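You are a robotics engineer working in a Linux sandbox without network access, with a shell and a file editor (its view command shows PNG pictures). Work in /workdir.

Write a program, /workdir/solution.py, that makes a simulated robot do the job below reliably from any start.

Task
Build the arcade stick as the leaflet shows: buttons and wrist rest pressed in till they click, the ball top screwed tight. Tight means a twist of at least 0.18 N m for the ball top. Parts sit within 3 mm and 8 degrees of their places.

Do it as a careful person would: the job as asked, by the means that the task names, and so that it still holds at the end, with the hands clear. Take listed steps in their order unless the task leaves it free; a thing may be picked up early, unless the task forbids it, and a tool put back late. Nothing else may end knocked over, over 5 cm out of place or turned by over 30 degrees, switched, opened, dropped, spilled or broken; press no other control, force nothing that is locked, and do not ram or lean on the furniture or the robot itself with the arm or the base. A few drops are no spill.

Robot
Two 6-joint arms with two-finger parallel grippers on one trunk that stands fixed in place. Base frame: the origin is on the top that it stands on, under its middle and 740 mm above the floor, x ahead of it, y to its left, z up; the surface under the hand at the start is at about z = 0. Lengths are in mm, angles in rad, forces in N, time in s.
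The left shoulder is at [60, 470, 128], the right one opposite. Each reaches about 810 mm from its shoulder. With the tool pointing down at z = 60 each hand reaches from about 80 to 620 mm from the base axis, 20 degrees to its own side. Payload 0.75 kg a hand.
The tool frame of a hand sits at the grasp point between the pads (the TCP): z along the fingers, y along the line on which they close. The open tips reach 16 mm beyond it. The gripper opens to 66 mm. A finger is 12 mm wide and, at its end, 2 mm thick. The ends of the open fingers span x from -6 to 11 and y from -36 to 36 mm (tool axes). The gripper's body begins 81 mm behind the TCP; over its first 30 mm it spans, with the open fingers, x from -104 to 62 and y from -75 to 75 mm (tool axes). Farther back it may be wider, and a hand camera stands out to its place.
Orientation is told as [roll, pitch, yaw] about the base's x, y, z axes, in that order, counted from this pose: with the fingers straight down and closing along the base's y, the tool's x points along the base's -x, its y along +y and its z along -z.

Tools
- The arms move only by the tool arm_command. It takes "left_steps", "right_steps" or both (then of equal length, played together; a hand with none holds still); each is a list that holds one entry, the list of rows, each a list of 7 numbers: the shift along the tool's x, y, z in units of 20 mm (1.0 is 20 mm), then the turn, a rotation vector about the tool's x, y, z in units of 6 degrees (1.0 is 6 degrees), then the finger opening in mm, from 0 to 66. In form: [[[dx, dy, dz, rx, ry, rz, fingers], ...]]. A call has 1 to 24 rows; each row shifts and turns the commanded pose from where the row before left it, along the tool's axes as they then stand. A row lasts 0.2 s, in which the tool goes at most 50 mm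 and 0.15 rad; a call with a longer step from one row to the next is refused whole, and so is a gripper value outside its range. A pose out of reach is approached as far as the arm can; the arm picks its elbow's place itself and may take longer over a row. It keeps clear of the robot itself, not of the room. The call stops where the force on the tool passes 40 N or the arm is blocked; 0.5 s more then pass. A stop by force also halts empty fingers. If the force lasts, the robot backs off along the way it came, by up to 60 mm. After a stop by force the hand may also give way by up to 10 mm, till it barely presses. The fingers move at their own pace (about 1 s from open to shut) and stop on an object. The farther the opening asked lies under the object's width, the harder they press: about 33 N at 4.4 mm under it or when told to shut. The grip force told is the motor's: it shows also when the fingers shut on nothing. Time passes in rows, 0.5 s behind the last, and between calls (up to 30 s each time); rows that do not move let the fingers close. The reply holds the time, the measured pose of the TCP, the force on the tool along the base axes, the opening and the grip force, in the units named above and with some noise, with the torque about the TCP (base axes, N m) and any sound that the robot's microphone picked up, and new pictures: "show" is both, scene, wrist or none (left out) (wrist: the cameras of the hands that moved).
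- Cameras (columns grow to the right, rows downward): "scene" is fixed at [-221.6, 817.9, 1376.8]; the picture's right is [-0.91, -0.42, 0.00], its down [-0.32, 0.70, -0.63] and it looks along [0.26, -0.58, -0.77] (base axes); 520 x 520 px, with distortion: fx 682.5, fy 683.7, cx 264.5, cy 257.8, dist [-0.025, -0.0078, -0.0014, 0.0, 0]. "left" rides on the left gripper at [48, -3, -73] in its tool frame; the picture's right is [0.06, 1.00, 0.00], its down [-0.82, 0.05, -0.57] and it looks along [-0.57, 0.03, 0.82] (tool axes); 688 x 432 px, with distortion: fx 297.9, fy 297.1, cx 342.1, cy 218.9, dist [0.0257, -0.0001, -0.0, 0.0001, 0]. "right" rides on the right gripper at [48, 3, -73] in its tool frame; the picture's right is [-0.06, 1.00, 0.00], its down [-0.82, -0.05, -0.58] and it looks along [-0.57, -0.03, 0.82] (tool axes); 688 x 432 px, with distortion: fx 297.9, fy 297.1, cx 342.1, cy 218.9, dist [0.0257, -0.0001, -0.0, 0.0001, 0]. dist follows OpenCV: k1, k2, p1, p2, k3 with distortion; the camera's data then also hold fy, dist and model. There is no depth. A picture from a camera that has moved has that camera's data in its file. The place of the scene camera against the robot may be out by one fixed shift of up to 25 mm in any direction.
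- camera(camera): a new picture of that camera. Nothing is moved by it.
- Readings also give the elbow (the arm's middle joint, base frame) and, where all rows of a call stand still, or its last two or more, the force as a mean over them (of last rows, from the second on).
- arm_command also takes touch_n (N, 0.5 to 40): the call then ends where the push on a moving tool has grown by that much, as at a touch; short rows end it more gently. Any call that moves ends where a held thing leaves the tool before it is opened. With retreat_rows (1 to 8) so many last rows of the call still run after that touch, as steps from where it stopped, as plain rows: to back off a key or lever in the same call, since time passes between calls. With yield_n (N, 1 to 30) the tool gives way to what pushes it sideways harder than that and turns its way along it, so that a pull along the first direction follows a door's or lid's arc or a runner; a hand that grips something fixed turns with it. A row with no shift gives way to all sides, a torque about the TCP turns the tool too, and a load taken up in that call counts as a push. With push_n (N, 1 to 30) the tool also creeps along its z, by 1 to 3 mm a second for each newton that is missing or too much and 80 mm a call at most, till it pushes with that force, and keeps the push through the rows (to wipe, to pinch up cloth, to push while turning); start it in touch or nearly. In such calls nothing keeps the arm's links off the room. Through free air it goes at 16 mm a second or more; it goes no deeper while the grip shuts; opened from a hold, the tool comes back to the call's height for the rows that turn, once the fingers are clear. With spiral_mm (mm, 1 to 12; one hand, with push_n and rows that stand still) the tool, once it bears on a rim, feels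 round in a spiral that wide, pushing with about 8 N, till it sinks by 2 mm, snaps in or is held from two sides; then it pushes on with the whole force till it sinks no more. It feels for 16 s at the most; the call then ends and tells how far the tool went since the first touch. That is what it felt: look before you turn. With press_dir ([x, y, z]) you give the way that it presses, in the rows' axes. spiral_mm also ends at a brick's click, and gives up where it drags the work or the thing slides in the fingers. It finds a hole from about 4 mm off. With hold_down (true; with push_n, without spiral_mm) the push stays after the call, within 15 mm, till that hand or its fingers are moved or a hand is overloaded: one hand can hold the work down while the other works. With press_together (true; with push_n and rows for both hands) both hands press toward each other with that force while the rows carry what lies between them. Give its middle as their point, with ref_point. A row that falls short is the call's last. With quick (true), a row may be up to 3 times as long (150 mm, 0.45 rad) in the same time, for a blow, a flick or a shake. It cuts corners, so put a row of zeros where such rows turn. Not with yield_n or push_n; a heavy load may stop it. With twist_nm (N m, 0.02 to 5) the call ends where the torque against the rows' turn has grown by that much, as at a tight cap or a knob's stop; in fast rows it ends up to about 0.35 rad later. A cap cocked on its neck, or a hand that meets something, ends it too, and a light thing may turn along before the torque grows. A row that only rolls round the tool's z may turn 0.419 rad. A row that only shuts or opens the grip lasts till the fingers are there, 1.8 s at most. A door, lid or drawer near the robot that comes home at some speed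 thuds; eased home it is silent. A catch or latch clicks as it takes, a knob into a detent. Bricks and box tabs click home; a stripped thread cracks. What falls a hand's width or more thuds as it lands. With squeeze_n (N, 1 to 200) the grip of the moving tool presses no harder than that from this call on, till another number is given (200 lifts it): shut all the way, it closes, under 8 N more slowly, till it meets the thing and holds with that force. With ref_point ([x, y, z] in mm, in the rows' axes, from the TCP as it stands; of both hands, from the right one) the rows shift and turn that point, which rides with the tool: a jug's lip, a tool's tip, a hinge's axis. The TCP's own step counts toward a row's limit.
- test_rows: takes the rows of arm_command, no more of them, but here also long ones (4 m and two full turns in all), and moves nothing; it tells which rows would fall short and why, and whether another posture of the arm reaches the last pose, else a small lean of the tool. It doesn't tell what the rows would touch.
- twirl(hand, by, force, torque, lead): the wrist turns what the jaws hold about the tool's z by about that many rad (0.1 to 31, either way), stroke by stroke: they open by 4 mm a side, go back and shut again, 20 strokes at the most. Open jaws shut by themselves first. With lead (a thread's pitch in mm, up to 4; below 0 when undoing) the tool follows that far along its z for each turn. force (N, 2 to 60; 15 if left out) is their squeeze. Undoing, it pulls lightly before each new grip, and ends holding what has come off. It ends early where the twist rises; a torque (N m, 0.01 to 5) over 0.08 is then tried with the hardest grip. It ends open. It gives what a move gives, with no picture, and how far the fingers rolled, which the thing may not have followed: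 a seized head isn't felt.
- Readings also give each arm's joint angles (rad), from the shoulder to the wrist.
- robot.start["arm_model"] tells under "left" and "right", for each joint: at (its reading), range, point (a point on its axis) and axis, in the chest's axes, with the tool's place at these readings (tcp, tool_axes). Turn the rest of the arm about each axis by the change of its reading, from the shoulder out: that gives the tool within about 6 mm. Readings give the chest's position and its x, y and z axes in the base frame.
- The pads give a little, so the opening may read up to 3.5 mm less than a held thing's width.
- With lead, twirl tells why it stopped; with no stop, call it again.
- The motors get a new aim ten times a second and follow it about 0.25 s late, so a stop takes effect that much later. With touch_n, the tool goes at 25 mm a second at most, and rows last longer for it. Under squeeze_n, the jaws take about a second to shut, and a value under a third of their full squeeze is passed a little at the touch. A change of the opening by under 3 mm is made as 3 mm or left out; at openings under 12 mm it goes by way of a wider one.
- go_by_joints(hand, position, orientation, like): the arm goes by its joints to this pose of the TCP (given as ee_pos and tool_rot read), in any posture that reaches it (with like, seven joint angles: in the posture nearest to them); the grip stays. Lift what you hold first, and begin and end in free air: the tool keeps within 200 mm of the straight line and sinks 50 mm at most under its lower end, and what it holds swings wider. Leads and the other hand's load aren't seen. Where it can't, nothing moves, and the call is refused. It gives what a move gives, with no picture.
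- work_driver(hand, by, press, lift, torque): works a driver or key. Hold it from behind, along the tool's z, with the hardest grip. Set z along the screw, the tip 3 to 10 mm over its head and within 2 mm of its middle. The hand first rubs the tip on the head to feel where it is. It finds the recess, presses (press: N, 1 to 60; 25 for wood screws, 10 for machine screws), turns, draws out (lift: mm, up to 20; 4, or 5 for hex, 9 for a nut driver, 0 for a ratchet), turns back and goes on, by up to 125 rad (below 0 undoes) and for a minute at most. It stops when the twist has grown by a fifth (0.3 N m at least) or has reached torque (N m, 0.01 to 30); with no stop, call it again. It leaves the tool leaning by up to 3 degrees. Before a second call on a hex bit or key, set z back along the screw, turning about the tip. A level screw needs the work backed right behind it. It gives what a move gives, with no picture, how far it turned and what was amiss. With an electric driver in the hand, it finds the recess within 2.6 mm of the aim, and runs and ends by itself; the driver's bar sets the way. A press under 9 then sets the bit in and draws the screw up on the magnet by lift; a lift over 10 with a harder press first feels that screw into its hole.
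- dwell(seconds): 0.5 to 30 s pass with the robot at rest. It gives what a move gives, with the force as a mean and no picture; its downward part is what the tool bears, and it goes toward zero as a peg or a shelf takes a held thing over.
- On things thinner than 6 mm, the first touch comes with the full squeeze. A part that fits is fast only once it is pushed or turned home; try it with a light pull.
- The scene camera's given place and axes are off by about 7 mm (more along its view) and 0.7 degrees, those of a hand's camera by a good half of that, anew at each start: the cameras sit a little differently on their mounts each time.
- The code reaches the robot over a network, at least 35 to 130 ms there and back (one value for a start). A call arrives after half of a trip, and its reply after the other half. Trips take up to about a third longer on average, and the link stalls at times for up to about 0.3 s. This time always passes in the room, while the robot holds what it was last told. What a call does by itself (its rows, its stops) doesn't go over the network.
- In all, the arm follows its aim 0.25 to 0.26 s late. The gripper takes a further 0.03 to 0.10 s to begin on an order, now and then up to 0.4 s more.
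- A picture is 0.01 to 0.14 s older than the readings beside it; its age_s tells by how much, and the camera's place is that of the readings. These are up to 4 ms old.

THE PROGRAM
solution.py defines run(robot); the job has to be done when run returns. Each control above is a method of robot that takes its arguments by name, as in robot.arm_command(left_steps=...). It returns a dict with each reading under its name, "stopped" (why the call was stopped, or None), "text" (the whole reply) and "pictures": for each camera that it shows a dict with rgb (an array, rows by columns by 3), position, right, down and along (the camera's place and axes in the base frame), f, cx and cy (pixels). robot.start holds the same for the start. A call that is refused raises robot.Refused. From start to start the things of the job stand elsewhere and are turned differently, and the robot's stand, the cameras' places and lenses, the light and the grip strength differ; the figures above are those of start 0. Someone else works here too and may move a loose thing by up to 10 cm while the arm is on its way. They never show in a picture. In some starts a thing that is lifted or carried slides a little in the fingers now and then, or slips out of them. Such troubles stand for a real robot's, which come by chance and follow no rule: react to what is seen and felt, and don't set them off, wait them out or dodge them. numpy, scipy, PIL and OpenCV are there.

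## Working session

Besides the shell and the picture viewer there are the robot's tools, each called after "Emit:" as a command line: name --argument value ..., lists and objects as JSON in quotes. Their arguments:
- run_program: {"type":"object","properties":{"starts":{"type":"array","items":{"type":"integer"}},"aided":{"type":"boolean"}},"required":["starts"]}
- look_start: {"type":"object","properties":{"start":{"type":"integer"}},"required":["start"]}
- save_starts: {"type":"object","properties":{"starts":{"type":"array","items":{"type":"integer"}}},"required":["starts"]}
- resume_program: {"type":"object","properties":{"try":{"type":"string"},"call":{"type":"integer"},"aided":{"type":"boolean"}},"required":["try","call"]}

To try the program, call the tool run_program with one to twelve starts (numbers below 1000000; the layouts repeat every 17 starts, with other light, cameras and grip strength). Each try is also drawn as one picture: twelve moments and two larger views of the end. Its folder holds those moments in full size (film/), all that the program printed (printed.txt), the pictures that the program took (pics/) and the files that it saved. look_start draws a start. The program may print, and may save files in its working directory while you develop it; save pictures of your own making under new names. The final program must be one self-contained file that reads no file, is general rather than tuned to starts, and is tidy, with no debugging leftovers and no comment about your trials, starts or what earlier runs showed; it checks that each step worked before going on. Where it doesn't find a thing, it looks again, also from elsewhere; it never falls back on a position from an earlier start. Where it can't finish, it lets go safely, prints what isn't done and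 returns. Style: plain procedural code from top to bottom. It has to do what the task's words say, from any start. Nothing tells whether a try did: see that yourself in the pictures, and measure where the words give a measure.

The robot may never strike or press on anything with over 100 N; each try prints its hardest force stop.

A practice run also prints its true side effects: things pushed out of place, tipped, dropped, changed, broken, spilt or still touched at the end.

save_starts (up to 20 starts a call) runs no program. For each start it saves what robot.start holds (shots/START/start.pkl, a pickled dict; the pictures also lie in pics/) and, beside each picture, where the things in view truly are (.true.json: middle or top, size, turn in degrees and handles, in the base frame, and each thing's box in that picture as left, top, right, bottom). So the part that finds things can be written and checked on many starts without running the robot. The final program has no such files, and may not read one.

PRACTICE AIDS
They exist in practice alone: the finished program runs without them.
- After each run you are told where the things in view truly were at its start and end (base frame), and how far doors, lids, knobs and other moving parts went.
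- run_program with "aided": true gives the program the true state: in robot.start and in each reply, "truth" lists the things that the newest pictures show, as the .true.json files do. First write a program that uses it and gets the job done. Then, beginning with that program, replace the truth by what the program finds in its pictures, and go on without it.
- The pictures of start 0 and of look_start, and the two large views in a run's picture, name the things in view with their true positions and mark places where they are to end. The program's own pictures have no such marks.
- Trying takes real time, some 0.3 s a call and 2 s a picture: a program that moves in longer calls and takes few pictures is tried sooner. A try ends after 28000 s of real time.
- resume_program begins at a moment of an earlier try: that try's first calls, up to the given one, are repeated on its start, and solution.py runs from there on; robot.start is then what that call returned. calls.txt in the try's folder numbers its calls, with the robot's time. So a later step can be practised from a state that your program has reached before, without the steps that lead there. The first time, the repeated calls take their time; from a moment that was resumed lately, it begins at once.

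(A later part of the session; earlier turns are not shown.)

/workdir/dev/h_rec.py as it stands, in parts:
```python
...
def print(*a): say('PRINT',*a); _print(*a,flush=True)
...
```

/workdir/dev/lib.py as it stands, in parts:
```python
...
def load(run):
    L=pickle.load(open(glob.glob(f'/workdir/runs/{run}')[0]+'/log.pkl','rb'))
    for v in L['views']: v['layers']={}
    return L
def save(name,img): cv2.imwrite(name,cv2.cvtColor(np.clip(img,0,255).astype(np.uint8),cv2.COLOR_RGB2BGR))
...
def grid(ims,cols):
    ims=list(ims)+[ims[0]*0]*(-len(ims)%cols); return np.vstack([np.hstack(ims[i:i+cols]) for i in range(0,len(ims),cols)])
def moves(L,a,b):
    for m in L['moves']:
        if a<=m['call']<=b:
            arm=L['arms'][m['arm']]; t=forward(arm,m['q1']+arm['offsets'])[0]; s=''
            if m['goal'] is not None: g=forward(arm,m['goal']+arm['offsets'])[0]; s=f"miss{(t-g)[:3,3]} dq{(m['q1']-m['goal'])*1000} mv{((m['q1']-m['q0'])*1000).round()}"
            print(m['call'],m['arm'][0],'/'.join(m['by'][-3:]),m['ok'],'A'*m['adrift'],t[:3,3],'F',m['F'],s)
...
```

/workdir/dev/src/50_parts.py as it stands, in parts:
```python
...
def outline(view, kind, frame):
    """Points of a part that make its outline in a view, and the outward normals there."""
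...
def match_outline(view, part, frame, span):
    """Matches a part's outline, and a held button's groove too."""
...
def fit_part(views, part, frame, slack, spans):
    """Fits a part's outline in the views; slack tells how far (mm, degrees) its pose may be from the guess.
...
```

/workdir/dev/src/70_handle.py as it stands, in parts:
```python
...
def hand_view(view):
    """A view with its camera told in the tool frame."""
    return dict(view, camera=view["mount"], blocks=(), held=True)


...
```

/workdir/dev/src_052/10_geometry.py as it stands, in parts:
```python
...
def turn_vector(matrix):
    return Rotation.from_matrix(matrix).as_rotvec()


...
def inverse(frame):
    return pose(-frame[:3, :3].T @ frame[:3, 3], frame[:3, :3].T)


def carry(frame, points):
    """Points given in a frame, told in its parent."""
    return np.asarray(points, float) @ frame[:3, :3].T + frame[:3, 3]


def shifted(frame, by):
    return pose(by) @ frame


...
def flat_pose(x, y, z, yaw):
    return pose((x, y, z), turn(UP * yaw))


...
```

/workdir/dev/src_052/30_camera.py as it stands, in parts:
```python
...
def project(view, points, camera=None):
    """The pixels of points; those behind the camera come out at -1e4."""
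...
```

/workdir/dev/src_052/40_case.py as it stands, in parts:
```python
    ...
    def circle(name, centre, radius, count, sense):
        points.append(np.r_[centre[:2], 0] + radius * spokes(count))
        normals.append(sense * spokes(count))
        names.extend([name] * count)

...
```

Emit:
run_program --starts '[170,215,166,178]' --aided true

```text
start 170: the program ran to its end; ended at 560 s after 401 calls; force stops 0; side effects: none; picture: runs/056_start170/film.png
truly, at the start (base frame, mm): arcade stick case middle [154.0, -208.0, 44.0], turned -175.0 degrees; lever sleeve middle [217.0, -345.0, 13.0], turned -124.0 degrees; dust disc middle [227.0, -411.0, 28.0], turned -95.0 degrees; arcade button middle [237.0, 27.0, 12.0], turned -152.0 degrees; arcade button middle [96.0, 42.0, 12.0], turned 152.0 degrees; arcade button middle [99.0, -18.0, 12.0], turned 147.0 degrees; arcade button middle [232.0, -61.0, 12.0], turned 74.0 degrees; arcade button middle [471.0, 121.0, 12.0], turned 149.0 degrees; arcade button middle [419.0, 34.0, 12.0], turned 85.0 degrees; menu button middle [164.0, 101.0, 12.0], turned 168.0 degrees; menu button middle [321.0, 58.0, 12.0], turned 38.0 degrees; wrist rest middle [369.0, -233.0, 8.0], turned -88.0 degrees; ball top middle [341.0, -110.0, 16.0], turned 38.0 degrees; solid state drive middle [275.0, 182.0, 54.0], turned -90.0 degrees; solid state drive middle [275.0, 225.0, 54.0], turned -90.0 degrees; processor middle [190.0, 205.0, 28.0], turned -90.0 degrees
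truly, at the end (base frame, mm): arcade stick case middle [154.0, -208.0, 44.0], turned -175.0 degrees; lever sleeve middle [217.0, -345.0, 13.0], turned -124.0 degrees; dust disc middle [227.0, -411.0, 28.0], turned -95.0 degrees; arcade button middle [237.0, 27.0, 12.0], turned -152.0 degrees; arcade button middle [96.0, 42.0, 12.0], turned 152.0 degrees; arcade button middle [99.0, -18.0, 12.0], turned 147.0 degrees; arcade button middle [232.0, -61.0, 12.0], turned 74.0 degrees; arcade button middle [471.0, 121.0, 12.0], turned 149.0 degrees; arcade button middle [419.0, 34.0, 12.0], turned 85.0 degrees; menu button middle [164.0, 101.0, 12.0], turned 168.0 degrees; menu button middle [321.0, 58.0, 12.0], turned 38.0 degrees; wrist rest middle [377.0, -221.0, 8.0], turned -121.0 degrees; ball top middle [341.0, -110.0, 16.0], turned 38.0 degrees; leaflet middle [559.0, -162.0, 133.0], turned -93.0 degrees; memory bar middle [235.0, 355.0, 31.0], turned -90.0 degrees; memory bar middle [235.0, 315.0, 31.0], turned -90.0 degrees

start 215: the program ran to its end; ended at 601 s after 452 calls; force stops 0; side effects: none; picture: runs/056_start215/film.png
truly, at the start (base frame, mm): arcade stick case middle [310.0, -150.0, 44.0], turned -90.0 degrees; lever sleeve middle [405.0, -417.0, 13.0], turned 168.0 degrees; dust disc middle [300.0, -349.0, 28.0], turned -83.0 degrees; arcade button middle [259.0, 27.0, 12.0], turned 161.0 degrees; arcade button middle [109.0, -68.0, 12.0], turned -134.0 degrees; arcade button middle [345.0, 82.0, 12.0], turned 139.0 degrees; arcade button middle [443.0, 11.0, 12.0], turned -88.0 degrees; arcade button middle [158.0, 117.0, 12.0], turned 112.0 degrees; arcade button middle [142.0, -145.0, 12.0], turned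 -51.0 degrees; menu button middle [133.0, 57.0, 12.0], turned -52.0 degrees; menu button middle [437.0, 75.0, 12.0], turned 101.0 degrees; wrist rest middle [457.0, -145.0, 8.0], turned 85.0 degrees; ball top middle [134.0, -215.0, 16.0], turned -26.0 degrees; solid state drive middle [325.0, 232.0, 54.0], turned -90.0 degrees; peg holder middle [300.0, -349.0, 17.0], turned -83.0 degrees; solid state drive middle [325.0, 275.0, 54.0], turned -90.0 degrees
truly, at the end (base frame, mm): arcade stick case middle [310.0, -151.0, 44.0], turned -90.0 degrees; lever sleeve middle [405.0, -417.0, 13.0], turned 168.0 degrees; dust disc middle [300.0, -349.0, 28.0], turned -83.0 degrees; arcade button middle [259.0, 27.0, 12.0], turned 161.0 degrees; arcade button middle [109.0, -68.0, 12.0], turned -134.0 degrees; arcade button middle [345.0, 82.0, 12.0], turned 139.0 degrees; arcade button middle [443.0, 11.0, 12.0], turned -88.0 degrees; arcade button middle [158.0, 117.0, 12.0], turned 112.0 degrees; arcade button middle [142.0, -145.0, 12.0], turned -51.0 degrees; menu button middle [133.0, 57.0, 12.0], turned -52.0 degrees; menu button middle [437.0, 75.0, 12.0], turned 101.0 degrees; wrist rest middle [245.0, -151.0, 55.0], turned 90.0 degrees; ball top middle [134.0, -215.0, 16.0], turned -26.0 degrees; memory bar middle [285.0, 405.0, 31.0], turned -90.0 degrees; memory bar middle [285.0, 365.0, 31.0], turned -90.0 degrees; peg holder middle [300.0, -349.0, 17.0], turned -83.0 degrees

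start 166: the program ran to its end; ended at 608 s after 436 calls; force stops 0; side effects: none; picture: runs/056_start166/film.png
truly, at the start (base frame, mm): arcade stick case middle [320.0, -164.0, 44.0], turned -91.0 degrees; lever sleeve middle [140.0, -302.0, 13.0], turned -141.0 degrees; dust disc middle [361.0, -377.0, 28.0], turned -108.0 degrees; arcade button middle [469.0, 75.0, 12.0], turned 67.0 degrees; arcade button middle [342.0, 66.0, 12.0], turned -96.0 degrees; arcade button middle [170.0, -136.0, 12.0], turned -159.0 degrees; arcade button middle [456.0, 5.0, 12.0], turned 75.0 degrees; arcade button middle [199.0, 26.0, 12.0], turned -104.0 degrees; arcade button middle [282.0, 16.0, 12.0], turned -17.0 degrees; menu button middle [99.0, 135.0, 12.0], turned 68.0 degrees; menu button middle [518.0, 164.0, 12.0], turned 127.0 degrees; wrist rest middle [457.0, -146.0, 8.0], turned -92.0 degrees; ball top middle [172.0, -244.0, 16.0], turned -23.0 degrees; solid state drive middle [325.0, 232.0, 54.0], turned -90.0 degrees; solid state drive middle [325.0, 275.0, 54.0], turned -90.0 degrees; processor middle [240.0, 255.0, 28.0], turned -90.0 degrees
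truly, at the end (base frame, mm): arcade stick case middle [320.0, -166.0, 44.0], turned -90.0 degrees; lever sleeve middle [140.0, -302.0, 13.0], turned -141.0 degrees; dust disc middle [361.0, -377.0, 28.0], turned -108.0 degrees; arcade button middle [469.0, 75.0, 12.0], turned 67.0 degrees; arcade button middle [342.0, 66.0, 12.0], turned -96.0 degrees; arcade button middle [170.0, -136.0, 12.0], turned -159.0 degrees; arcade button middle [456.0, 5.0, 12.0], turned 75.0 degrees; arcade button middle [199.0, 26.0, 12.0], turned -104.0 degrees; arcade button middle [282.0, 16.0, 12.0], turned -17.0 degrees; menu button middle [99.0, 135.0, 12.0], turned 68.0 degrees; menu button middle [518.0, 164.0, 12.0], turned 127.0 degrees; wrist rest middle [255.0, -165.0, 55.0], turned -90.0 degrees; ball top middle [172.0, -244.0, 16.0], turned -23.0 degrees; memory bar middle [285.0, 405.0, 31.0], turned -90.0 degrees; memory bar middle [285.0, 365.0, 31.0], turned -90.0 degrees; thumb nut middle [277.0, 318.0, 29.0], turned -90.0 degrees

start 178: the program ran to its end; ended at 738 s after 461 calls; force stops 0; side effects: none; picture: runs/056_start178/film.png
truly, at the start (base frame, mm): arcade stick case middle [283.0, -155.0, 44.0], turned 5.0 degrees; lever sleeve middle [431.0, -198.0, 6.0], turned -84.0 degrees; dust disc middle [308.0, -327.0, 28.0], turned -81.0 degrees; arcade button middle [103.0, -26.0, 12.0], turned -15.0 degrees; arcade button middle [565.0, 109.0, 12.0], turned -149.0 degrees; arcade button middle [207.0, 48.0, 12.0], turned -103.0 degrees; arcade button middle [140.0, 42.0, 12.0], turned -113.0 degrees; arcade button middle [118.0, 154.0, 12.0], turned -46.0 degrees; arcade button middle [290.0, 47.0, 12.0], turned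 -84.0 degrees; menu button middle [330.0, 106.0, 12.0], turned -51.0 degrees; menu button middle [446.0, 35.0, 12.0], turned 71.0 degrees; wrist rest middle [457.0, -150.0, 8.0], turned -87.0 degrees; ball top middle [385.0, -401.0, 16.0], turned 93.0 degrees; peg holder middle [308.0, -327.0, 17.0], turned -81.0 degrees; solid state drive middle [325.0, 232.0, 54.0], turned -90.0 degrees; processor middle [240.0, 255.0, 28.0], turned -90.0 degrees
truly, at the end (base frame, mm): arcade stick case middle [281.0, -158.0, 44.0], turned 4.0 degrees; lever sleeve middle [432.0, -198.0, 7.0], turned -85.0 degrees; dust disc middle [308.0, -327.0, 28.0], turned -81.0 degrees; arcade button middle [103.0, -26.0, 12.0], turned -15.0 degrees; arcade button middle [565.0, 109.0, 12.0], turned -149.0 degrees; arcade button middle [207.0, 48.0, 12.0], turned -103.0 degrees; arcade button middle [140.0, 42.0, 12.0], turned -113.0 degrees; arcade button middle [118.0, 154.0, 12.0], turned -46.0 degrees; arcade button middle [290.0, 47.0, 12.0], turned -84.0 degrees; menu button middle [330.0, 106.0, 12.0], turned -51.0 degrees; menu button middle [446.0, 35.0, 12.0], turned 71.0 degrees; wrist rest middle [285.0, -224.0, 55.0], turned 3.0 degrees; ball top middle [385.0, -401.0, 16.0], turned 93.0 degrees; peg holder middle [308.0, -327.0, 17.0], turned -81.0 degrees; memory bar middle [285.0, 405.0, 31.0], turned -90.0 degrees; memory bar middle [285.0, 365.0, 31.0], turned -90.0 degrees
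The wrist rest slipped out of the fingers.
```

```bash
cd /workdir && for r in runs/056_*; do echo "## $r"; grep "RESULT\|PRINT\|snapped\|   !\|height" $r/trace.txt | cut -c1-140 | sed 'N;s/\(height [0-9.-]\{4\}\)[0-9]*\n/\1 /;P;D' ; done; tail -30 runs/056_start170/trace.txt | cut -c1-170
```

```text
## runs/056_start166
RESULT 0 True True [0.1 1.  5. ] 0 [-1.  -0.1  0.  -0.  -0.2  0.3]
   height 0.05 RESULT 1 True True [-0.8 -0.   5. ] 0 [ 0.4  0.1  0.   0.  -0.7 -0.2]
RESULT 0 kept [-0.4  0.7  0.   0.  -1.1  0.1]
   height 2.70 RESULT 1 True True [ 0.2 -0.   5. ] 0 [ 1.9  0.7 -0.  -0.   0.  -0. ]
RESULT 0 True True [0.1 1.  5. ] 0 [-0.7  0.3 -0.  -0.  -0.6 -0.3]
   height 0.14 RESULT 1 True True [0.1 1.  5. ] 0 [ 0.5 -0.5 -0.  -0.  -0.1 -0.1]
RESULT 0 True True [1.2 0.  5. ] 0 [-0.   0.4 -0.   0.  -0.2  0.3]
   height 0.13 RESULT 1 True True [1.1 1.  5. ] 0 [-0.9 -0.4 -0.   0.   0.7  0.2]
RESULT 0 True True [1.1 1.  5. ] 0 [-1.6 -0.6  0.  -0.  -0.4 -0. ]
   height 0.07 RESULT 1 True True [1.1 1.  5. ] 0 [-0.6 -0.4  0.   0.  -0.3 -0.2]
RESULT 0 True True [1.2 0.  5. ] 0 [ 0.8  0.7 -0.   0.  -0.1 -0.1]
   height 0.67 RESULT 1 True True [0.1 1.  5. ] 0 [-0.7  0.1  0.  -0.   0.3 -0.3]
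RESULT 0 True True [0.1 1.  5. ] 0 [ 0.4  0.2 -0.   0.  -0.   0.1]
   height 0.74 RESULT 1 True True [-1.  1.  5.] 0 [ 0.  -0.5  0.   0.  -0.2 -0.2]
## runs/056_start170
RESULT 0 True True [-0.8 -0.2  5. ] 0 [-0.7 -0.2 -0.  -0.   0.2 -0.3]
RESULT 0 True True [ 0.2 -0.3  5. ] 0 [ 0.1 -0.1  0.  -0.  -0.1  0.2]
RESULT 0 True True [-0.8 -0.2  5. ] 0 [-1.1  0.8 -0.  -0.   0.4  0.2]
   height -0.1 RESULT 1 True True [ 0.2 -0.3  5. ] 0 [-0.7  0.7  0.   0.   0.4  0.1]
   height 0.85 RESULT 1 True True [-0.8 -0.2  5. ] 0 [-1.7 -0.9  0.  -0.   0.6  0.2]
   height 0.42 RESULT 1 True True [ 0.2 -0.3  5. ] 0 [ 0.7  0.1 -0.   0.   0.4  0.2]
RESULT 0 True True [-0.8 -0.2  5. ] 0 [-1.  -0.4 -0.  -0.  -0.7 -0.1]
RESULT 0 True True [-0.8 -0.2  5. ] 0 [-0.1 -0.7 -0.  -0.   0.4 -0. ]
## runs/056_start178
   ! 54 arm_command stopped in row 13 (right hand): the held thing left the tool; the commanded pose is now the measured one
PRINT The wrist rest slipped out of the fingers.
   height 2.07 RESULT 1 True True [-0.8 -0.2  5. ] 0 [ 0.8 -0.6 -0.   0.   0.1  0.1]
RESULT 0 True True [-0.8 -0.2  5. ] 0 [-0.4 -0.6 -0.  -0.   0.2 -0.1]
   height 0.53 RESULT 1 True True [ 0.4 -0.2  5. ] 0 [-0.3 -0.3 -0.  -0.  -0.1  0. ]
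RESULT 0 True True [-0.6 -0.1  5. ] 0 [-0.2 -0.  -0.   0.  -0.2  0.1]
   height 0.71 RESULT 1 True True [ 0.3 -1.2  5. ] 0 [ 0.7 -0.2 -0.  -0.   0.  -0.1]
RESULT 0 True True [ 0.4 -0.2  5. ] 0 [ 0.4  0.6  0.  -0.  -1.6  0. ]
   height 0.66 RESULT 1 True True [ 0.4 -0.2  5. ] 0 [-1.3 -0.1  0.  -0.   0.2 -0.1]
RESULT 0 True True [ 0.4 -0.2  5. ] 0 [-0.7 -0.3 -0.   0.  -0.2 -0.2]
   height 0.52 RESULT 1 True True [-0.6 -0.1  5. ] 0 [-1.3 -0.  -0.   0.  -0.1 -0.1]
RESULT 0 True True [-0.7 -1.1  5. ] 0 [-0.9  0.7  0.  -0.  -0.4  0.2]
   height 0.36 RESULT 1 True True [-0.6 -0.1  5. ] 0 [-0.2 -0.2 -0.   0.   0.7  0.1]
RESULT 0 True True [-0.6 -0.1  5. ] 0 [-1.5  0.  -0.  -0.  -0.5 -0.1]
   height 0.72 RESULT 1 True True [-0.6 -0.1  5. ] 0 [-2.   0.1 -0.  -0.  -0.3 -0.3]
## runs/056_start215
RESULT 0 True True [0. 0. 5.] 0 [-0.2 -0.5 -0.   0.   1.  -0.1]
   height 0.12 RESULT 1 True True [0. 0. 5.] 0 [-0.5 -0.2 -0.  -0.   0.2 -0.2]
RESULT 0 True True [0. 0. 5.] 0 [-0.2  0.4  0.  -0.   0.5 -0.3]
   height 0.04 RESULT 1 True True [0. 0. 5.] 0 [ 0.5 -1.  -0.   0.   0.1  0. ]
RESULT 0 True True [0. 1. 5.] 0 [-0.6 -0.3  0.   0.   0.3 -0.2]
   height -0.1 RESULT 1 True True [0. 0. 5.] 0 [-0.3 -0.3 -0.  -0.   0.5 -0.3]
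RESULT 0 True True [0. 0. 5.] 0 [ 0.4  0.2 -0.   0.   1.2 -0.1]
   height 0.49 RESULT 1 True True [0. 0. 5.] 0 [ 1.   0.7 -0.  -0.   0.1  0. ]
RESULT 0 True True [0. 1. 5.] 0 [-2.1 -0.8 -0.   0.  -0.9  0.2]
RESULT 0 True True [0. 1. 5.] 0 [ 1.2 -0.6  0.  -0.  -0.2 -0.3]
   height 0.01 RESULT 1 True True [0. 1. 5.] 0 [-1.6 -0.   0.   0.   0.4  0.1]
RESULT 0 True True [0. 1. 5.] 0 [-0.2  0.  -0.   0.  -0.3 -0.3]
   height 0.39 RESULT 1 True True [0. 1. 5.] 0 [-1.9 -0.3  0.   0.  -0.2 -0.1]
 317/v48 lower False [0.1 0.4 1.2 0.1 0.  0.3] F[-0.1 -0.6  7.4]
 323/v48 slide_in [ 153.6 -140.    67.6] F[-7.3 -2.6  5.5] w28.1 
 328/v49 see_case [-0.1 -0.3  0.1] [ 0.2  0.1 -0. ]
 328/v49 is_seated True
RESULT 0 True True [-0.8 -0.2  5. ] 0 [-1.  -0.4 -0.  -0.  -0.7 -0.1]
 328/v49 plan_grasp right [0. 0. 5.] 49.00
 330/v50 look_closely [ 149.5 -140.8   54.5]z[0.0, 0.0, 1.0]
 337/v50 pick True w28.1 [ 2.7  0.  12.8]z[0.0, 0.0, -1.0]
 339/v51 measure_hold None
 340/v52 measure_hold None
 340/v52 plan_setting [ 379.3 -213.7   21.1]z[-0.0, -0.0, -1.0]
 346/v52 lower True [-0.1  0.7 -1.1  0.   0.   0.1] F[0.3 0.4 2.4]
 349/v52 plan_grasp right [ 0.  0. 60.] 49.00
 351/v53 look_closely [ 377.1 -216.4    8. ]z[-0.0, 0.0, 1.0]
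 358/v53 pick True w26.9 [ 2.5  0.  13.9]z[0.0, -0.0, -1.0]
 362/v54 measure_hold [ 1.5  0.  13.9]z[0.0, -0.0, -1.0]
 362/v54 see_case [ 0.2 -0.3  0.2] [0.1 0.1 0.1]
 371/v54 lower False [-0.1  0.7  1.6  0.2  0.   0.3] F[-0.7 -2.5 11.6]
 377/v54 slide_in [ 151.3 -140.4   69. ] F[-5.9 -4.5  5.1] w28.1 
 382/v55 see_case [ 0.5 -0.2  0.2] [ 0.2  0.1 -0. ]
 382/v55 is_seated True
RESULT 0 True True [-0.8 -0.2  5. ] 0 [-0.1 -0.7 -0.  -0.   0.4 -0. ]
 382/v55 plan_grasp right [0. 0. 5.] 49.00
 384/v56 look_closely [ 149.4 -141.    54.5]z[0.0, 0.0, 1.0]
 389/v56 pick True w28.1 [ 3.3  0.  13.4]z[-0.0, 0.0, -1.0]
 391/v57 measure_hold None
 392/v58 measure_hold None
 392/v58 plan_setting [ 379.7 -213.1   21.7]z[-0.0, 0.0, -1.0]
 398/v58 lower True [-0.7 -1.3 -0.6 -0.3 -0.1 -0. ] F[-0.6 -1.5  4. ]
end 401 559.6 339
```

```bash
cd /workdir && grep -B2 "measure_hold" runs/056_start170/trace.txt | grep "pick\|measure" | cut -c1-100 | head -50; cat > dev/t42.py <<'E'
exec(open('/workdir/dev/lib.py').read())
L=load('056_start170'); ims=[]
for v in L['views']:
    if v.get('by')!='line_up': continue
    p=v['parts'][8]; hv=hand_view(v)
    f,((fit,shown),)=fit_part([hv],p,p['hold'],(5, 0.1, 0, 0, 0, 1),(12,8,5,3,2))
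    print(v['n'],p['hold'][:3,3],f[:3,3],fit,shown)
    im=v['picture']['rgb'].copy(); pts,nr=outline(hv,'wrist rest',f)
    for q in project(hv,carry(f,pts)): cv2.circle(im,tuple(np.round(q).astype(int).tolist()),1,(255,255,255),-1)
    for q in match_outline(hv,p,f,4)[0][1]: cv2.circle(im,tuple(np.round(q).astype(int).tolist()),1,(0,255,255),-1)
    if v['n'] in(51,54,57,48): ims.append(cv2.resize(im[:,220:480],None,fx=1.6,fy=1.6))
save('pics/a.png',grid(ims,4))
E
python3 dev/t42.py
```

```text
 46/v17 pick True w26.9 [ 2.7  0.  14.6]z[0.0, -0.0, -1.0]
 50/v18 measure_hold [ 2.8  0.  14.6]z[0.0, -0.0, -1.0]
 79/v20 pick True w28.1 [ 3.5  0.  13.7]z[-0.0, -0.0, -1.0]
 81/v21 measure_hold None
 82/v22 measure_hold None
 100/v23 pick True w26.9 [ 3.3  0.  13.5]z[-0.0, -0.0, -1.0]
 104/v24 measure_hold [ 2.8  0.  13.5]z[-0.0, -0.0, -1.0]
 130/v26 pick True w28.1 [ 2.6  0.  14. ]z[-0.0, -0.0, -1.0]
 132/v27 measure_hold None
 133/v28 measure_hold None
 151/v29 pick True w26.9 [ 3.5  0.  13.9]z[-0.0, 0.0, -1.0]
 155/v30 measure_hold [ 2.9  0.  13.9]z[-0.0, 0.0, -1.0]
 180/v32 pick True w28.1 [ 2.5  0.  14.5]z[-0.0, 0.0, -1.0]
 182/v33 measure_hold [ 2.5 -0.  14.5]z[-0.0, 0.0, -1.0]
 205/v35 pick True w28.1 [ 2.6  0.  13.2]z[0.0, 0.0, -1.0]
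 207/v36 measure_hold None
 208/v37 measure_hold None
 224/v38 pick True w26.9 [ 2.7  0.  14. ]z[-0.0, -0.0, -1.0]
 228/v39 measure_hold [ 3.1  0.  14. ]z[-0.0, -0.0, -1.0]
 258/v41 pick True w28.1 [ 2.7  0.  13.8]z[0.0, 0.0, -1.0]
 260/v42 measure_hold None
 261/v43 measure_hold None
 277/v44 pick True w26.9 [ 3.4  0.  13.4]z[-0.0, -0.0, -1.0]
 281/v45 measure_hold [ 3.   0.  13.4]z[-0.0, -0.0, -1.0]
 306/v47 pick True w28.1 [ 3.7  0.  13.2]z[0.0, -0.0, -1.0]
 308/v48 measure_hold [ 3.6 -0.  13.2]z[0.0, -0.0, -1.0]
 337/v50 pick True w28.1 [ 2.7  0.  12.8]z[0.0, 0.0, -1.0]
 339/v51 measure_hold None
 340/v52 measure_hold None
 358/v53 pick True w26.9 [ 2.5  0.  13.9]z[0.0, -0.0, -1.0]
 362/v54 measure_hold [ 1.5  0.  13.9]z[0.0, -0.0, -1.0]
 389/v56 pick True w28.1 [ 3.3  0.  13.4]z[-0.0, 0.0, -1.0]
 391/v57 measure_hold None
 392/v58 measure_hold None
18 [ 2.7  0.  14.6] [ 2.8  0.  14.6] 30 35
21 [ 3.5  0.  13.7] [ 3.6 -0.  13.7] 18 35
24 [ 3.3  0.  13.5] [ 2.8  0.  13.5] 30 35
27 [ 2.6  0.  14. ] [ 2.2 -0.  14. ] 15 35
30 [ 3.5  0.  13.9] [ 2.9  0.  13.9] 30 35
33 [ 2.5  0.  14.5] [ 2.5 -0.  14.5] 19 35
36 [ 2.6  0.  13.2] [ 1.7 -0.  13.2] 12 36
39 [ 2.7  0.  14. ] [ 3.1  0.  14. ] 31 35
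42 [ 2.7  0.  13.8] [ 2.5 -0.  13.8] 15 35
45 [ 3.4  0.  13.4] [ 3.   0.  13.4] 31 35
48 [ 3.7  0.  13.2] [ 3.6 -0.  13.2] 19 35
51 [ 2.7  0.  12.8] [ 3.  -0.  12.8] 15 35
54 [ 2.5  0.  13.9] [ 1.5  0.  13.9] 31 36
57 [ 3.3  0.  13.4] [ 2.9 -0.  13.4] 18 35
```

View /workdir/pics/a.png

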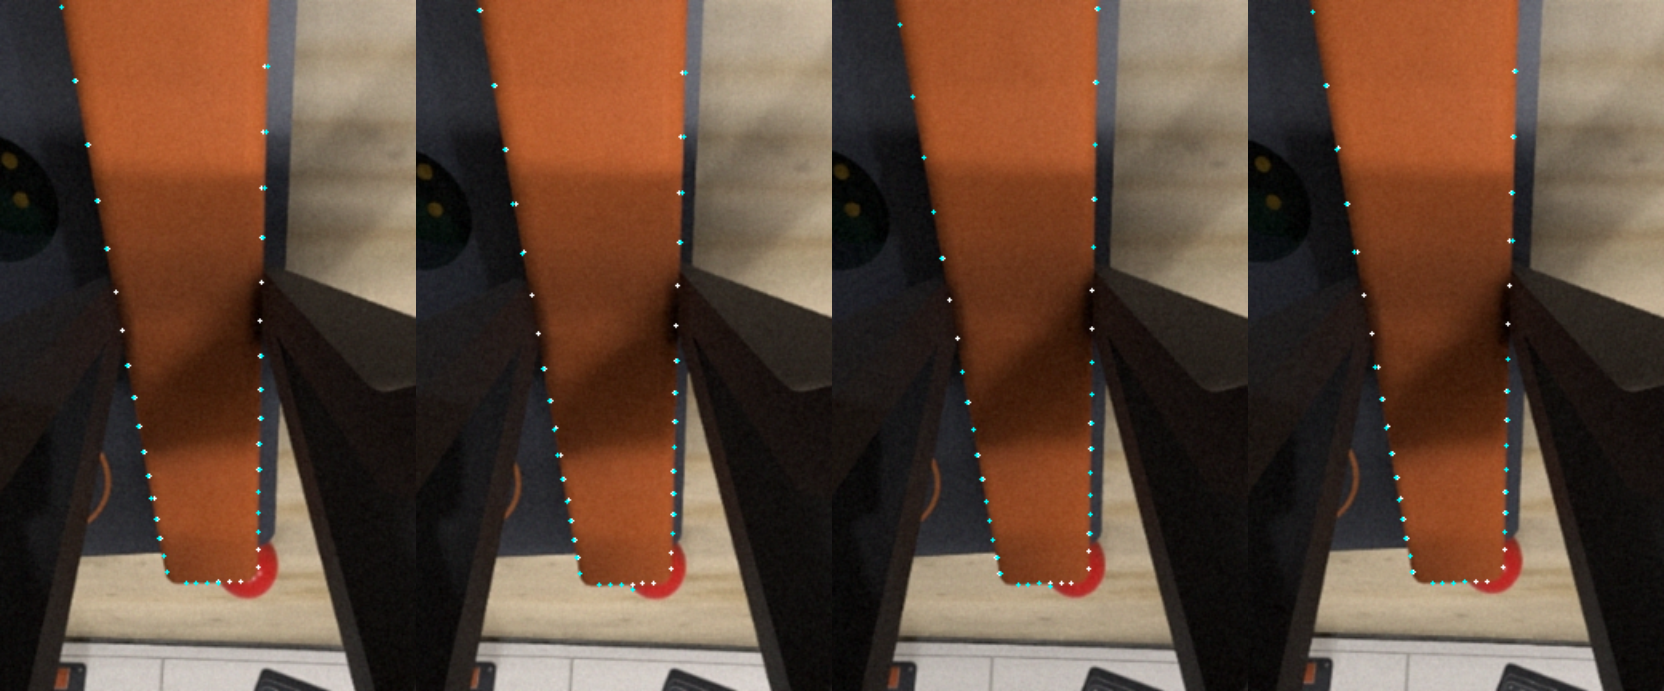

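```bash
cd /workdir && cat > dev/t42.py <<'E'
exec(open('/workdir/dev/lib.py').read())
np.set_printoptions(precision=2)
for r in('056_start170','056_start166','056_start215','056_start178'):
  L=load(r); print(r)
  for v in [v for v in L['views'] if v.get('by')=='line_up'][:7]:
    p=v['parts'][8]; hv=hand_view(v); s=''
    for slack in((5, 0.1, 0, 0, 0, 1),(5, 0.3, 0, 0, 0, 1),(5,0.1,1,0,1,1),(5,0.3,1,0,1,1)):
        f,((fit,shown),)=fit_part([hv],p,p['hold'],slack,(12,8,5,3,2))
        s+=f" | {(f-p['hold'])[:3,3]} {np.degrees(turn_vector(f[:3,:3]@p['hold'][:3,:3].T))[1:]} {fit}/{shown}"
    print(v['n'],v['width'],s)
E
python3 dev/t42.py
```

```text
056_start170
18 27.7  | [0.06 0.02 0.  ] [0.   0.09] 30/35 | [0.05 0.07 0.  ] [0.  0.1] 30/35 | [0.16 0.02 0.01] [-0.04  0.08] 30/35 | [ 0.14  0.07 -0.04] [-0.01  0.1 ] 30/35
21 28.1  | [ 0.12 -0.01  0.  ] [-0.   -0.13] 18/35 | [ 0.12 -0.07  0.  ] [-0.   -0.17] 24/35 | [ 1.3 -0.  -0.6] [-0.07 -0.1 ] 26/34 | [ 1.29 -0.02 -0.58] [-0.07 -0.11] 26/34
24 27.7  | [-0.47  0.02  0.  ] [-0.    0.03] 30/35 | [-0.46  0.06  0.  ] [-0.    0.03] 30/35 | [ 0.13  0.02 -0.13] [-0.14  0.03] 30/35 | [ 0.18  0.06 -0.17] [-0.13  0.03] 30/35
27 28.1  | [-0.43 -0.    0.  ] [-0.  -0.2] 15/35 | [-0.44 -0.11  0.  ] [-0.   -0.29] 20/35 | [ 1.   -0.   -0.66] [-0.11 -0.26] 24/35 | [ 1.   -0.03 -0.65] [-0.11 -0.28] 25/35
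30 27.7  | [-0.68  0.    0.  ] [-0.  -0.2] 30/35 | [-0.67  0.02  0.  ] [-0.  -0.2] 30/35 | [ 0.11  0.01 -0.36] [-0.08 -0.22] 31/35 | [ 0.14  0.02 -0.38] [-0.08 -0.22] 31/35
33 28.1  | [-0.07 -0.    0.  ] [-0.   -0.13] 19/35 | [-0.02 -0.08  0.  ] [-0.   -0.21] 19/35 | [ 1.32 -0.   -0.63] [-0.14 -0.05] 27/34 | [ 1.32 -0.02 -0.63] [-0.14 -0.06] 27/34
36 28.1  | [-0.84 -0.    0.  ] [-0.   -0.07] 12/36 | [-0.84 -0.03  0.  ] [-0.   -0.09] 13/36 | [ 0.66 -0.01 -0.66] [-0.12 -0.1 ] 25/35 | [ 0.68 -0.06 -0.63] [-0.14 -0.12] 25/35
056_start166
18 27.3  | [-1.01 -0.01  0.  ] [0.   0.14] 20/34 | [-1.01 -0.09  0.  ] [0.   0.08] 26/34 | [ 0.37 -0.01 -0.57] [-0.12  0.14] 28/33 | [ 0.38 -0.1  -0.57] [-0.13  0.06] 29/33
21 27.8  | [ 0.48 -0.01  0.  ] [-0.   -0.03] 28/34 | [ 0.48 -0.09  0.  ] [-0.   -0.09] 30/34 | [ 1.38 -0.   -0.58] [0.04 0.  ] 31/34 | [ 1.37 -0.03 -0.55] [ 0.03 -0.01] 31/34
24 28.1  | [-0.16 -0.01  0.  ] [0.   0.13] 25/34 | [-0.16 -0.1   0.  ] [0.   0.07] 29/34 | [ 1.09 -0.01 -0.61] [-0.03  0.14] 30/34 | [ 1.06 -0.06 -0.57] [-0.05  0.11] 30/34
25 28.1  | [2.41 0.01 0.  ] [ 0.   -0.21] 30/34 | [2.39 0.03 0.  ] [-0.  -0.2] 31/34 | [1.17 0.02 0.4 ] [ 0.2 -0.2] 33/34 | [1.16 0.06 0.47] [ 0.15 -0.16] 34/34
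28 28.1  | [ 0.24 -0.01  0.  ] [-0.   -0.14] 25/35 | [ 0.24 -0.12  0.  ] [-0.   -0.23] 29/35 | [ 1.37 -0.   -0.59] [-0.02 -0.09] 30/34 | [ 1.34 -0.06 -0.57] [-0.02 -0.15] 30/34
31 27.8  | [ 0.91 -0.01  0.  ] [-0.   -0.05] 28/34 | [ 0.91 -0.07  0.  ] [-0.  -0.1] 29/34 | [ 1.76 -0.   -0.57] [ 0.06 -0.04] 30/34 | [ 1.72 -0.03 -0.55] [ 0.06 -0.05] 30/34
34 27.8  | [ 0.13 -0.01  0.  ] [-0.   -0.11] 28/34 | [ 0.13 -0.07  0.  ] [-0.   -0.15] 30/34 | [ 1.21 -0.   -0.59] [ 0.   -0.09] 30/34 | [ 1.19 -0.02 -0.57] [-0.   -0.09] 30/34
056_start215
18 27.6  | [0.61 0.   0.  ] [-0.    0.12] 33/34 | [0.61 0.01 0.  ] [0.   0.12] 33/34 | [0.08 0.01 0.04] [0.16 0.14] 35/35 | [0.09 0.02 0.03] [0.16 0.15] 35/35
21 27.8  | [-1.01 -0.    0.  ] [-0.    0.29] 22/34 | [-1.01 -0.04  0.  ] [-0.    0.25] 23/34 | [ 0.74 -0.   -0.68] [-0.19  0.27] 30/34 | [ 0.75 -0.05 -0.67] [-0.2   0.23] 30/34
24 27.8  | [-0.28 -0.    0.  ] [-0.    0.07] 25/34 | [-0.28 -0.07  0.  ] [-0.    0.02] 28/34 | [ 1.   -0.   -0.59] [-0.07  0.08] 30/34 | [ 1.   -0.01 -0.59] [-0.07  0.08] 30/34
27 27.8  | [ 0.46 -0.01  0.  ] [0.   0.15] 26/35 | [ 0.45 -0.1   0.  ] [-0.    0.11] 28/35 | [ 1.66 -0.   -0.61] [-0.02  0.24] 31/34 | [ 1.64 -0.04 -0.59] [-0.03  0.21] 30/34
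30 27.8  | [-0.59 -0.01  0.  ] [-0.   -0.13] 24/35 | [-0.6  -0.09  0.  ] [-0.   -0.16] 30/35 | [ 1.08 -0.   -0.67] [-0.15 -0.  ] 31/34 | [ 1.09 -0.02 -0.68] [-0.15 -0.02] 31/34
33 27.8  | [-0.54 -0.    0.  ] [0.   0.03] 22/34 | [-0.54 -0.07  0.  ] [ 0.   -0.03] 27/34 | [ 0.88 -0.   -0.57] [-0.16  0.07] 26/34 | [ 0.88 -0.02 -0.57] [-0.15  0.06] 28/34
36 27.8  | [ 0.03 -0.01  0.  ] [0.   0.03] 26/35 | [ 0.02 -0.1   0.  ] [ 0.   -0.04] 31/35 | [ 1.43 -0.   -0.65] [-0.08  0.06] 32/34 | [ 1.43 -0.01 -0.65] [-0.08  0.05] 32/34
056_start178
18 27.8  | [ 8.98 -0.01  0.  ] [-0.    0.25] 15/32 | [ 8.98 -0.09  0.  ] [-0.    0.16] 16/32 | [ 4.7  -0.01  0.81] [ 0.98 -0.23] 18/32 | [ 4.9  -0.11  0.77] [ 0.94 -0.23] 18/32
23 27.8  | [0.8  0.02 0.  ] [ 0.   -0.01] 27/33 | [0.78 0.09 0.  ] [0.   0.03] 28/33 | [-0.6   0.03  0.45] [0.18 0.07] 32/34 | [-0.6   0.1   0.56] [0.11 0.12] 34/34
26 27.8  | [-0.51 -0.    0.  ] [-0.   -0.06] 24/34 | [-0.51 -0.01  0.  ] [-0.   -0.07] 24/34 | [ 0.71 -0.   -0.6 ] [-0.03 -0.18] 30/33 | [ 0.67 -0.02 -0.57] [-0.04 -0.19] 29/33
29 27.8  | [-0.06 -0.01  0.  ] [-0.  0.] 26/33 | [-0.07 -0.06  0.  ] [ 0.   -0.04] 27/33 | [ 0.84  0.   -0.51] [ 0.01 -0.05] 31/33 | [ 0.86  0.01 -0.53] [ 0.01 -0.05] 32/33
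32 27.8  | [ 0.05 -0.    0.  ] [-0.    0.07] 25/34 | [ 0.05 -0.04  0.  ] [-0.    0.04] 26/34 | [ 1.18 -0.   -0.54] [-0.04 -0.01] 29/33 | [ 1.18 -0.   -0.54] [-0.05 -0.02] 29/33
35 27.8  | [ 0.79 -0.01  0.  ] [-0.   -0.04] 27/33 | [ 0.78 -0.08  0.  ] [-0.  -0.1] 27/33 | [ 1.69  0.   -0.48] [-0.   -0.06] 29/33 | [ 1.72  0.01 -0.51] [ 0.01 -0.05] 30/33
38 27.8  | [ 0.15 -0.01  0.  ] [-0.    0.27] 29/33 | [ 0.15 -0.06  0.  ] [-0.    0.22] 28/33 | [ 0.86  0.   -0.41] [0.02 0.25] 31/33 | [ 0.88  0.01 -0.44] [0.03 0.26] 32/33
```

```bash
cd /workdir && head -32 runs/056_start178/trace.txt | cut -c1-170; python3 - <<'E'
exec(open('/workdir/dev/lib.py').read())
L=load('056_start178'); moves(L,38,58)
V=[v for v in L['views'] if 17<=v['n']<=20]
for v in V: print(v['n'],v['call'],[(t['name'],t['centre'],t['tilt'],t['yaw']) for t in v['truth'] if 'rest' in t['name'] or 'sleeve' in t['name']])
save('pics/a.png',grid([v['picture']['rgb'] for v in V],2))
E
```

```text
 39/v16 plan_grasp right [ 0.  0. 91.] 43.00
 42/v17 look_closely [ 464.7 -158.1    8. ]z[0.0, 0.0, 1.0]
 47/v17 pick True w26.9 [ 1.6  0.  13.6]z[0.0, -0.0, -1.0]
 51/v18 measure_hold None
 52/v19 measure_hold None
 52/v19 plan_setting [ 474.  -430.3   21.9]z[0.0, -0.0, -1.0]
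   ! 54 arm_command stopped in row 13 (right hand): the held thing left the tool; the commanded pose is now the measured one
 56/v19 travel FAILED right [ 474.  -430.3   46.9]z[0.0, -0.0, -1.0]
PRINT The wrist rest slipped out of the fingers.
 61/v21 follow_case False
 61/v21 search [ 449.7 -408.8    8. ]z[0.0, 0.0, 1.0]
 61/v21 plan_grasp right [ 0.  0. 99.] 49.00
 63/v22 look_closely [ 450.  -410.2    8. ]z[0.0, 0.0, 1.0]
 68/v22 pick True w26.9 [ 2.6  0.  13.1]z[0.0, -0.0, -1.0]
 71/v23 measure_hold [ 3.4  0.  13.1]z[0.0, -0.0, -1.0]
 71/v23 see_case [ 0.4  0.6 -0.2] [ 0.2  0.2 -0.1]
 77/v23 lower True [ 0.2 -0.4  3.8  0.   0.   0. ] F[ 0.1 -1.   3.3]
 83/v23 slide_in [ 291.8 -226.    68.8] F[7.7 1.6 6.1] w27.8 
   height 2.0729314246797657
 88/v24 see_case [ 0.1  0.4 -0.2] [-0.1  0.3 -0.2]
 88/v24 is_seated True
RESULT 1 True True [-0.8 -0.2  5. ] 0 [ 0.8 -0.6 -0.   0.   0.1  0.1]
 88/v24 plan_grasp right [0. 0. 3.] 49.00
 90/v25 look_closely [ 295.  -225.2   54.5]z[0.0, 0.0, 1.0]
 95/v25 pick True w27.8 [ 3.2  0.  13.9]z[-0.0, 0.0, -1.0]
 99/v26 measure_hold [ 2.7 -0.  13.9]z[-0.0, 0.0, -1.0]
 99/v26 see_case [ 0.4  0.7 -0.1] [ 0.1  0.4 -0.2]
 106/v26 lower False [-0.2 -0.2  2.2  0.  -0.1  0.2] F[-1.3 -0.3  4.8]
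 112/v26 slide_in [ 290.4 -226.3   68.1] F[6.7 0.9 5.5] w27.8 
 117/v27 see_case [ 0.2  0.4 -0.2] [-0.1  0.3 -0.2]
 117/v27 is_seated True
RESULT 0 True True [-0.8 -0.2  5. ] 0 [-0.4 -0.6 -0.  -0.   0.2 -0.1]
38 r survey/look_at_case/move True  [204.4 -55.8 186.9] F [-2.  -5.2 -2.8] miss[-0.7  0.2 -2.3] dq[ 0.8 -1.9 10.2  2.5 -9.9 -3.6] mv[1181.  850. -807. -112.  210. 1810.]
40 r g/travel/move True  [ 461.4 -158.7   79. ] F [-4.9 -3.3  0.2] miss[-2.2 -3.5 -3. ] dq[-1.9 -2.3 14.3 -2.2  1.4 -0.2] mv[ -630.   130.   117.   122.  -484. -2815.]
41 r g/travel/move True  [ 464.3 -156.1   68.8] F [0.2 1.  2. ] miss[ 0.7 -1.   1.6] dq[-1.8 -3.8  1.2 -1.3 -0.2 -0.7] mv[  0.  11.  15.   1. -43.  -0.]
43 r g/pick/move True  [ 463.5 -155.5   61.7] F [1.  0.3 0.6] miss[-1.1 -0.4 -0.5] dq[-0.4 -5.4 11.4  3.1 -8.4 -2.9] mv[  0.   6.  14.   4. -19.  -4.]
44 r g/pick/move True  [ 464.1 -154.7   30.1] F [1.5 1.  1.5] miss[-0.5  0.4  0.9] dq[-0.1 -3.4  2.8  3.5 -1.8 -3.8] mv[  0.  39.  40.   0. -79.  -1.]
45 r pick/settle/move True  [ 464.7 -155.9   22.4] F [ 0.6 -0.6  2.1] miss[ 0.1 -0.8  0.2] dq[-0.  -1.6  2.  -3.6  0.1 -1.4] mv[  0.  11.   8.  -7. -16.   2.]
46 r g/pick/set_grip True  [ 464.6 -156.4   21.6] F [-0.5 -0.7  3.8] 
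47 r pick/withdraw/move True  [ 464.3 -158.3   48.8] F [ 0.9 -1.1 -1.8] miss[-0.3 -1.9 -2.8] dq[-2.8  8.  -4.4  0.5 10.1 -3.1] mv[ -3. -28. -45.   1.  87.  -4.]
48 r g/travel/move True  [ 464.9 -158.2   91.2] F [ 1.   0.5 -3.1] miss[ 0.6  0.1 -1.8] dq[ 0.   2.1  2.4 -1.6 -6.   1.6] mv[  0. -37. -80.  -1. 116.   1.]
49 r g/travel/move True  [ 293.2 -224.8   93.2] F [ 2.9  3.9 -1.8] miss[0.4 1.3 0.2] dq[ 0.4  4.3 -6.2  2.4  3.3 -3.4] mv[  152.  -567.   855.     6.  -306. -1460.]
50 r g/travel/move True  [ 293.6 -224.4   87.8] F [0.7 1.  1.4] miss[0.8 1.7 1.2] dq[ 0.8  3.  -8.5  1.7  4.8  4. ] mv[  0.   9.   9.  -1. -20.   8.]
53 r g/travel/move True  [ 293.7 -224.6   90.6] F [ 0.1 -0.3 -2.4] miss[ 0.1 -0.2 -0.4] dq[ 0.6  1.7 -0.6 -2.4  1.1  1.8] mv[ 1. -3. -6. -2. 12.  2.]
54 r g/travel/move False  [ 471.2 -431.4   89.7] F [1.3 0.  0.1] miss[-2.7 -1.1 -1.3] dq[-0.5 -6.7 14.8 -3.5 -7.6 -3. ] mv[-714.  225. -306.   -6.   85.  913.]
55 r travel/withdraw/move True A [ 473.4 -431.5  124.7] F [ 0.1 -0.6 -2.5] miss[ 2.2 -0.1  5. ] dq[-0.1 -6.8 -7.8 -1.5  0.5  3.4] mv[ -0. -40. -66.  -1.  91.   2.]
57 r put_away/still_holds/set_grip True  [ 473.4 -431.5  125.2] F [-0.6 -0.1 -0.8] 
58 r g/travel/move True  [ 458.5 -420.   149.1] F [-3.4 -0.7 -1.2] miss[ 1.   0.3 -0.8] dq[ 1.2  2.8 -2.7 -1.3 -2.4  1.4] mv[ -93.  233. -355.  264.  570. 2013.]
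17 42 [('lever sleeve', [431.0, -198.0, 6.0], 90, -84.0), ('wrist rest', [457.0, -150.0, 8.0], 0, -87.0)]
18 51 [('wrist rest', [289.0, -220.0, 69.0], 0, 5.0)]
19 52 [('wrist rest', [289.0, -220.0, 69.0], 0, 5.0)]
20 59 [('lever sleeve', [432.0, -198.0, 7.0], 90, -85.0), ('wrist rest', [447.0, -401.0, 8.0], 0, -80.0)]
```

View /workdir/pics/a.png

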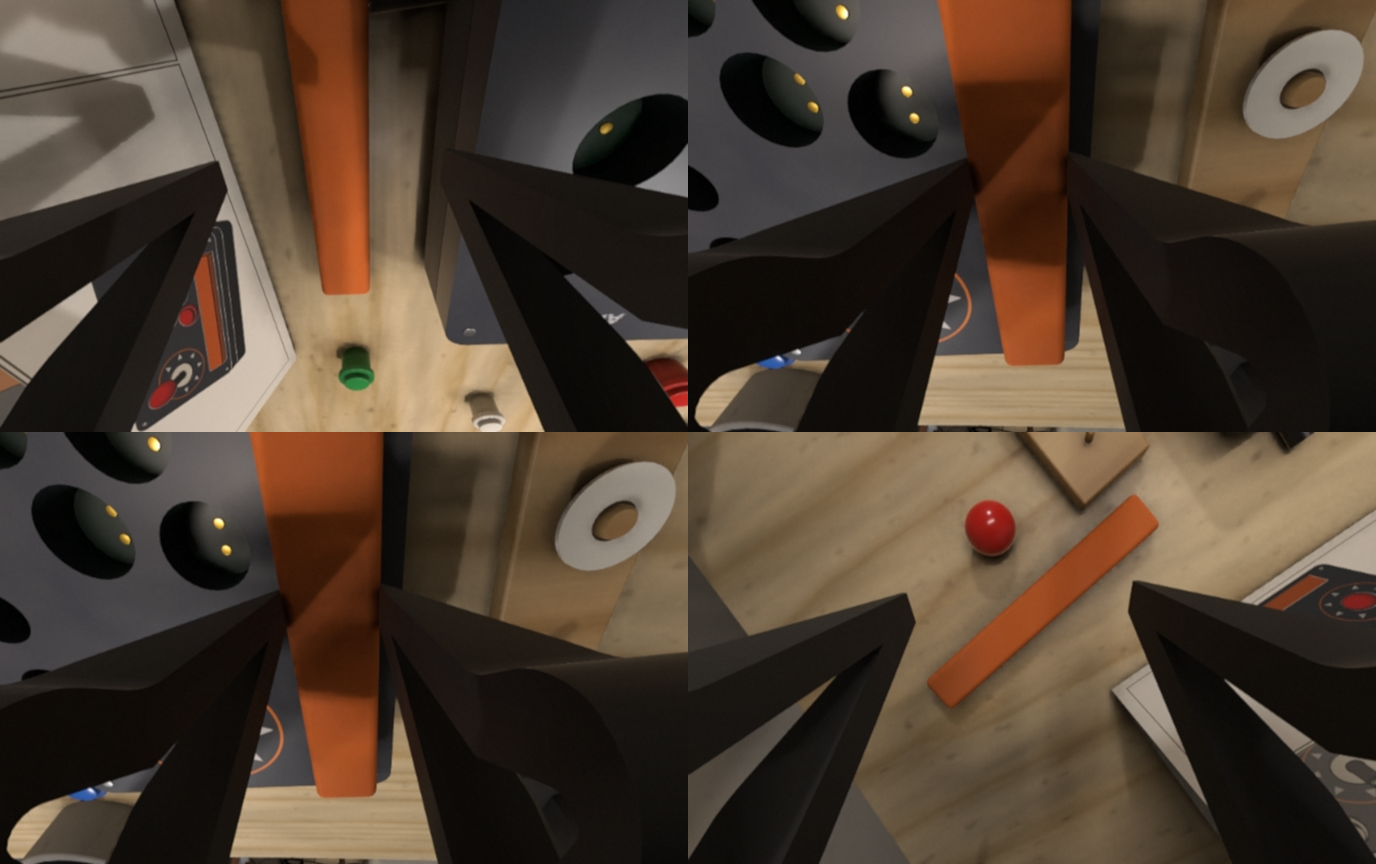

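```bash
cd /workdir && cat > dev/t42.py <<'E'
exec(open('/workdir/dev/lib.py').read())
np.set_printoptions(precision=2)
R=[]
for d in sorted(sum([glob.glob(f'runs/{p}*/log.pkl') for p in sys.argv[1:]],[])):
  r=d.split('/')[1]; L=load(r)
  for v in [v for v in L['views'] if v.get('by')=='line_up' and v['parts'][8]['hold'] is not None]:
    p=v['parts'][8]; hv=hand_view(v); row=[]
    t=[t for t in v['truth'] if 'rest' in t['name']]; c=[t for t in v['truth'] if 'case' in t['name']]
    if not(t and c): continue
    true=carry(inverse(v['tool'])@v['case']@inverse(flat_pose(*c[0]['centre'][:2],50,np.radians(c[0]['yaw']))),np.array(t[0]['centre']))
    for slack,n in(((5, 0.1, 0, 0, 0, 1),1),((5,0.3,1,0,1,1),4),((5,0.3,2,0,2,1),4),((5,0.5,2,0,4,1),4)):
        best=(0.0,p['hold'])
        for shift in ((0, 0, 0), (0, 0, 4), (4, 0, 0), (-4, 0, 0))[:n]:
            f,((fit,shown),)=fit_part([hv],p,shifted(p['hold'],shift),slack,(12,8,5,3,2))
            if fit/(shown+3)>best[0]+0.03: best=(fit/(shown+3),f)
            if best[0]>0.75: break
        row.append([best[0],*(best[1][:3,3]-true),np.degrees(turn_vector(best[1][:3,:3]@p['hold'][:3,:3].T))[1]])
    R.append(row)
    if min(x[0] for x in row[1:])<0.6 or r=='056_start178' and v['n']==18: print(r,v['n'],true,np.array(row).ravel())
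R=np.array(R); print(len(R)); print('mean',R.mean(axis=0)); print('std',R.std(axis=0)); print('min',R.min(axis=0)); print('max',R.max(axis=0))
E
python3 dev/t42.py 056 045 046 047 051 042
```

```text
056_start178 18 [ 1.01  0.96 18.8 ] [ 0.43  9.61 -0.96 -5.24 -0.    0.92  1.82 -0.85 -1.01  0.1   0.92  1.68 -0.85 -0.92  0.1   0.92  1.66 -0.84 -0.95  0.12]
78
mean [[ 0.72 -0.42  0.18  0.31 -0.  ]
 [ 0.83  0.23  0.19 -0.03 -0.02]
 [ 0.89  0.35  0.23 -0.49  0.22]
 [ 0.89  0.22  0.24 -0.52  0.29]]
std [[0.14 1.94 0.69 0.99 0.  ]
 [0.07 1.25 0.69 0.56 0.11]
 [0.05 1.23 0.7  0.47 0.19]
 [0.05 1.21 0.7  0.47 0.23]]
min [[ 0.31 -5.14 -1.51 -5.24 -0.  ]
 [ 0.65 -3.38 -1.57 -1.76 -0.2 ]
 [ 0.76 -2.99 -1.59 -1.63 -0.17]
 [ 0.76 -3.05 -1.59 -1.65 -0.2 ]]
max [[0.92 9.61 2.36 1.91 0.  ]
 [0.92 2.88 2.36 1.35 0.54]
 [0.92 2.78 2.45 1.05 0.74]
 [0.92 2.52 2.47 1.04 0.91]]
```

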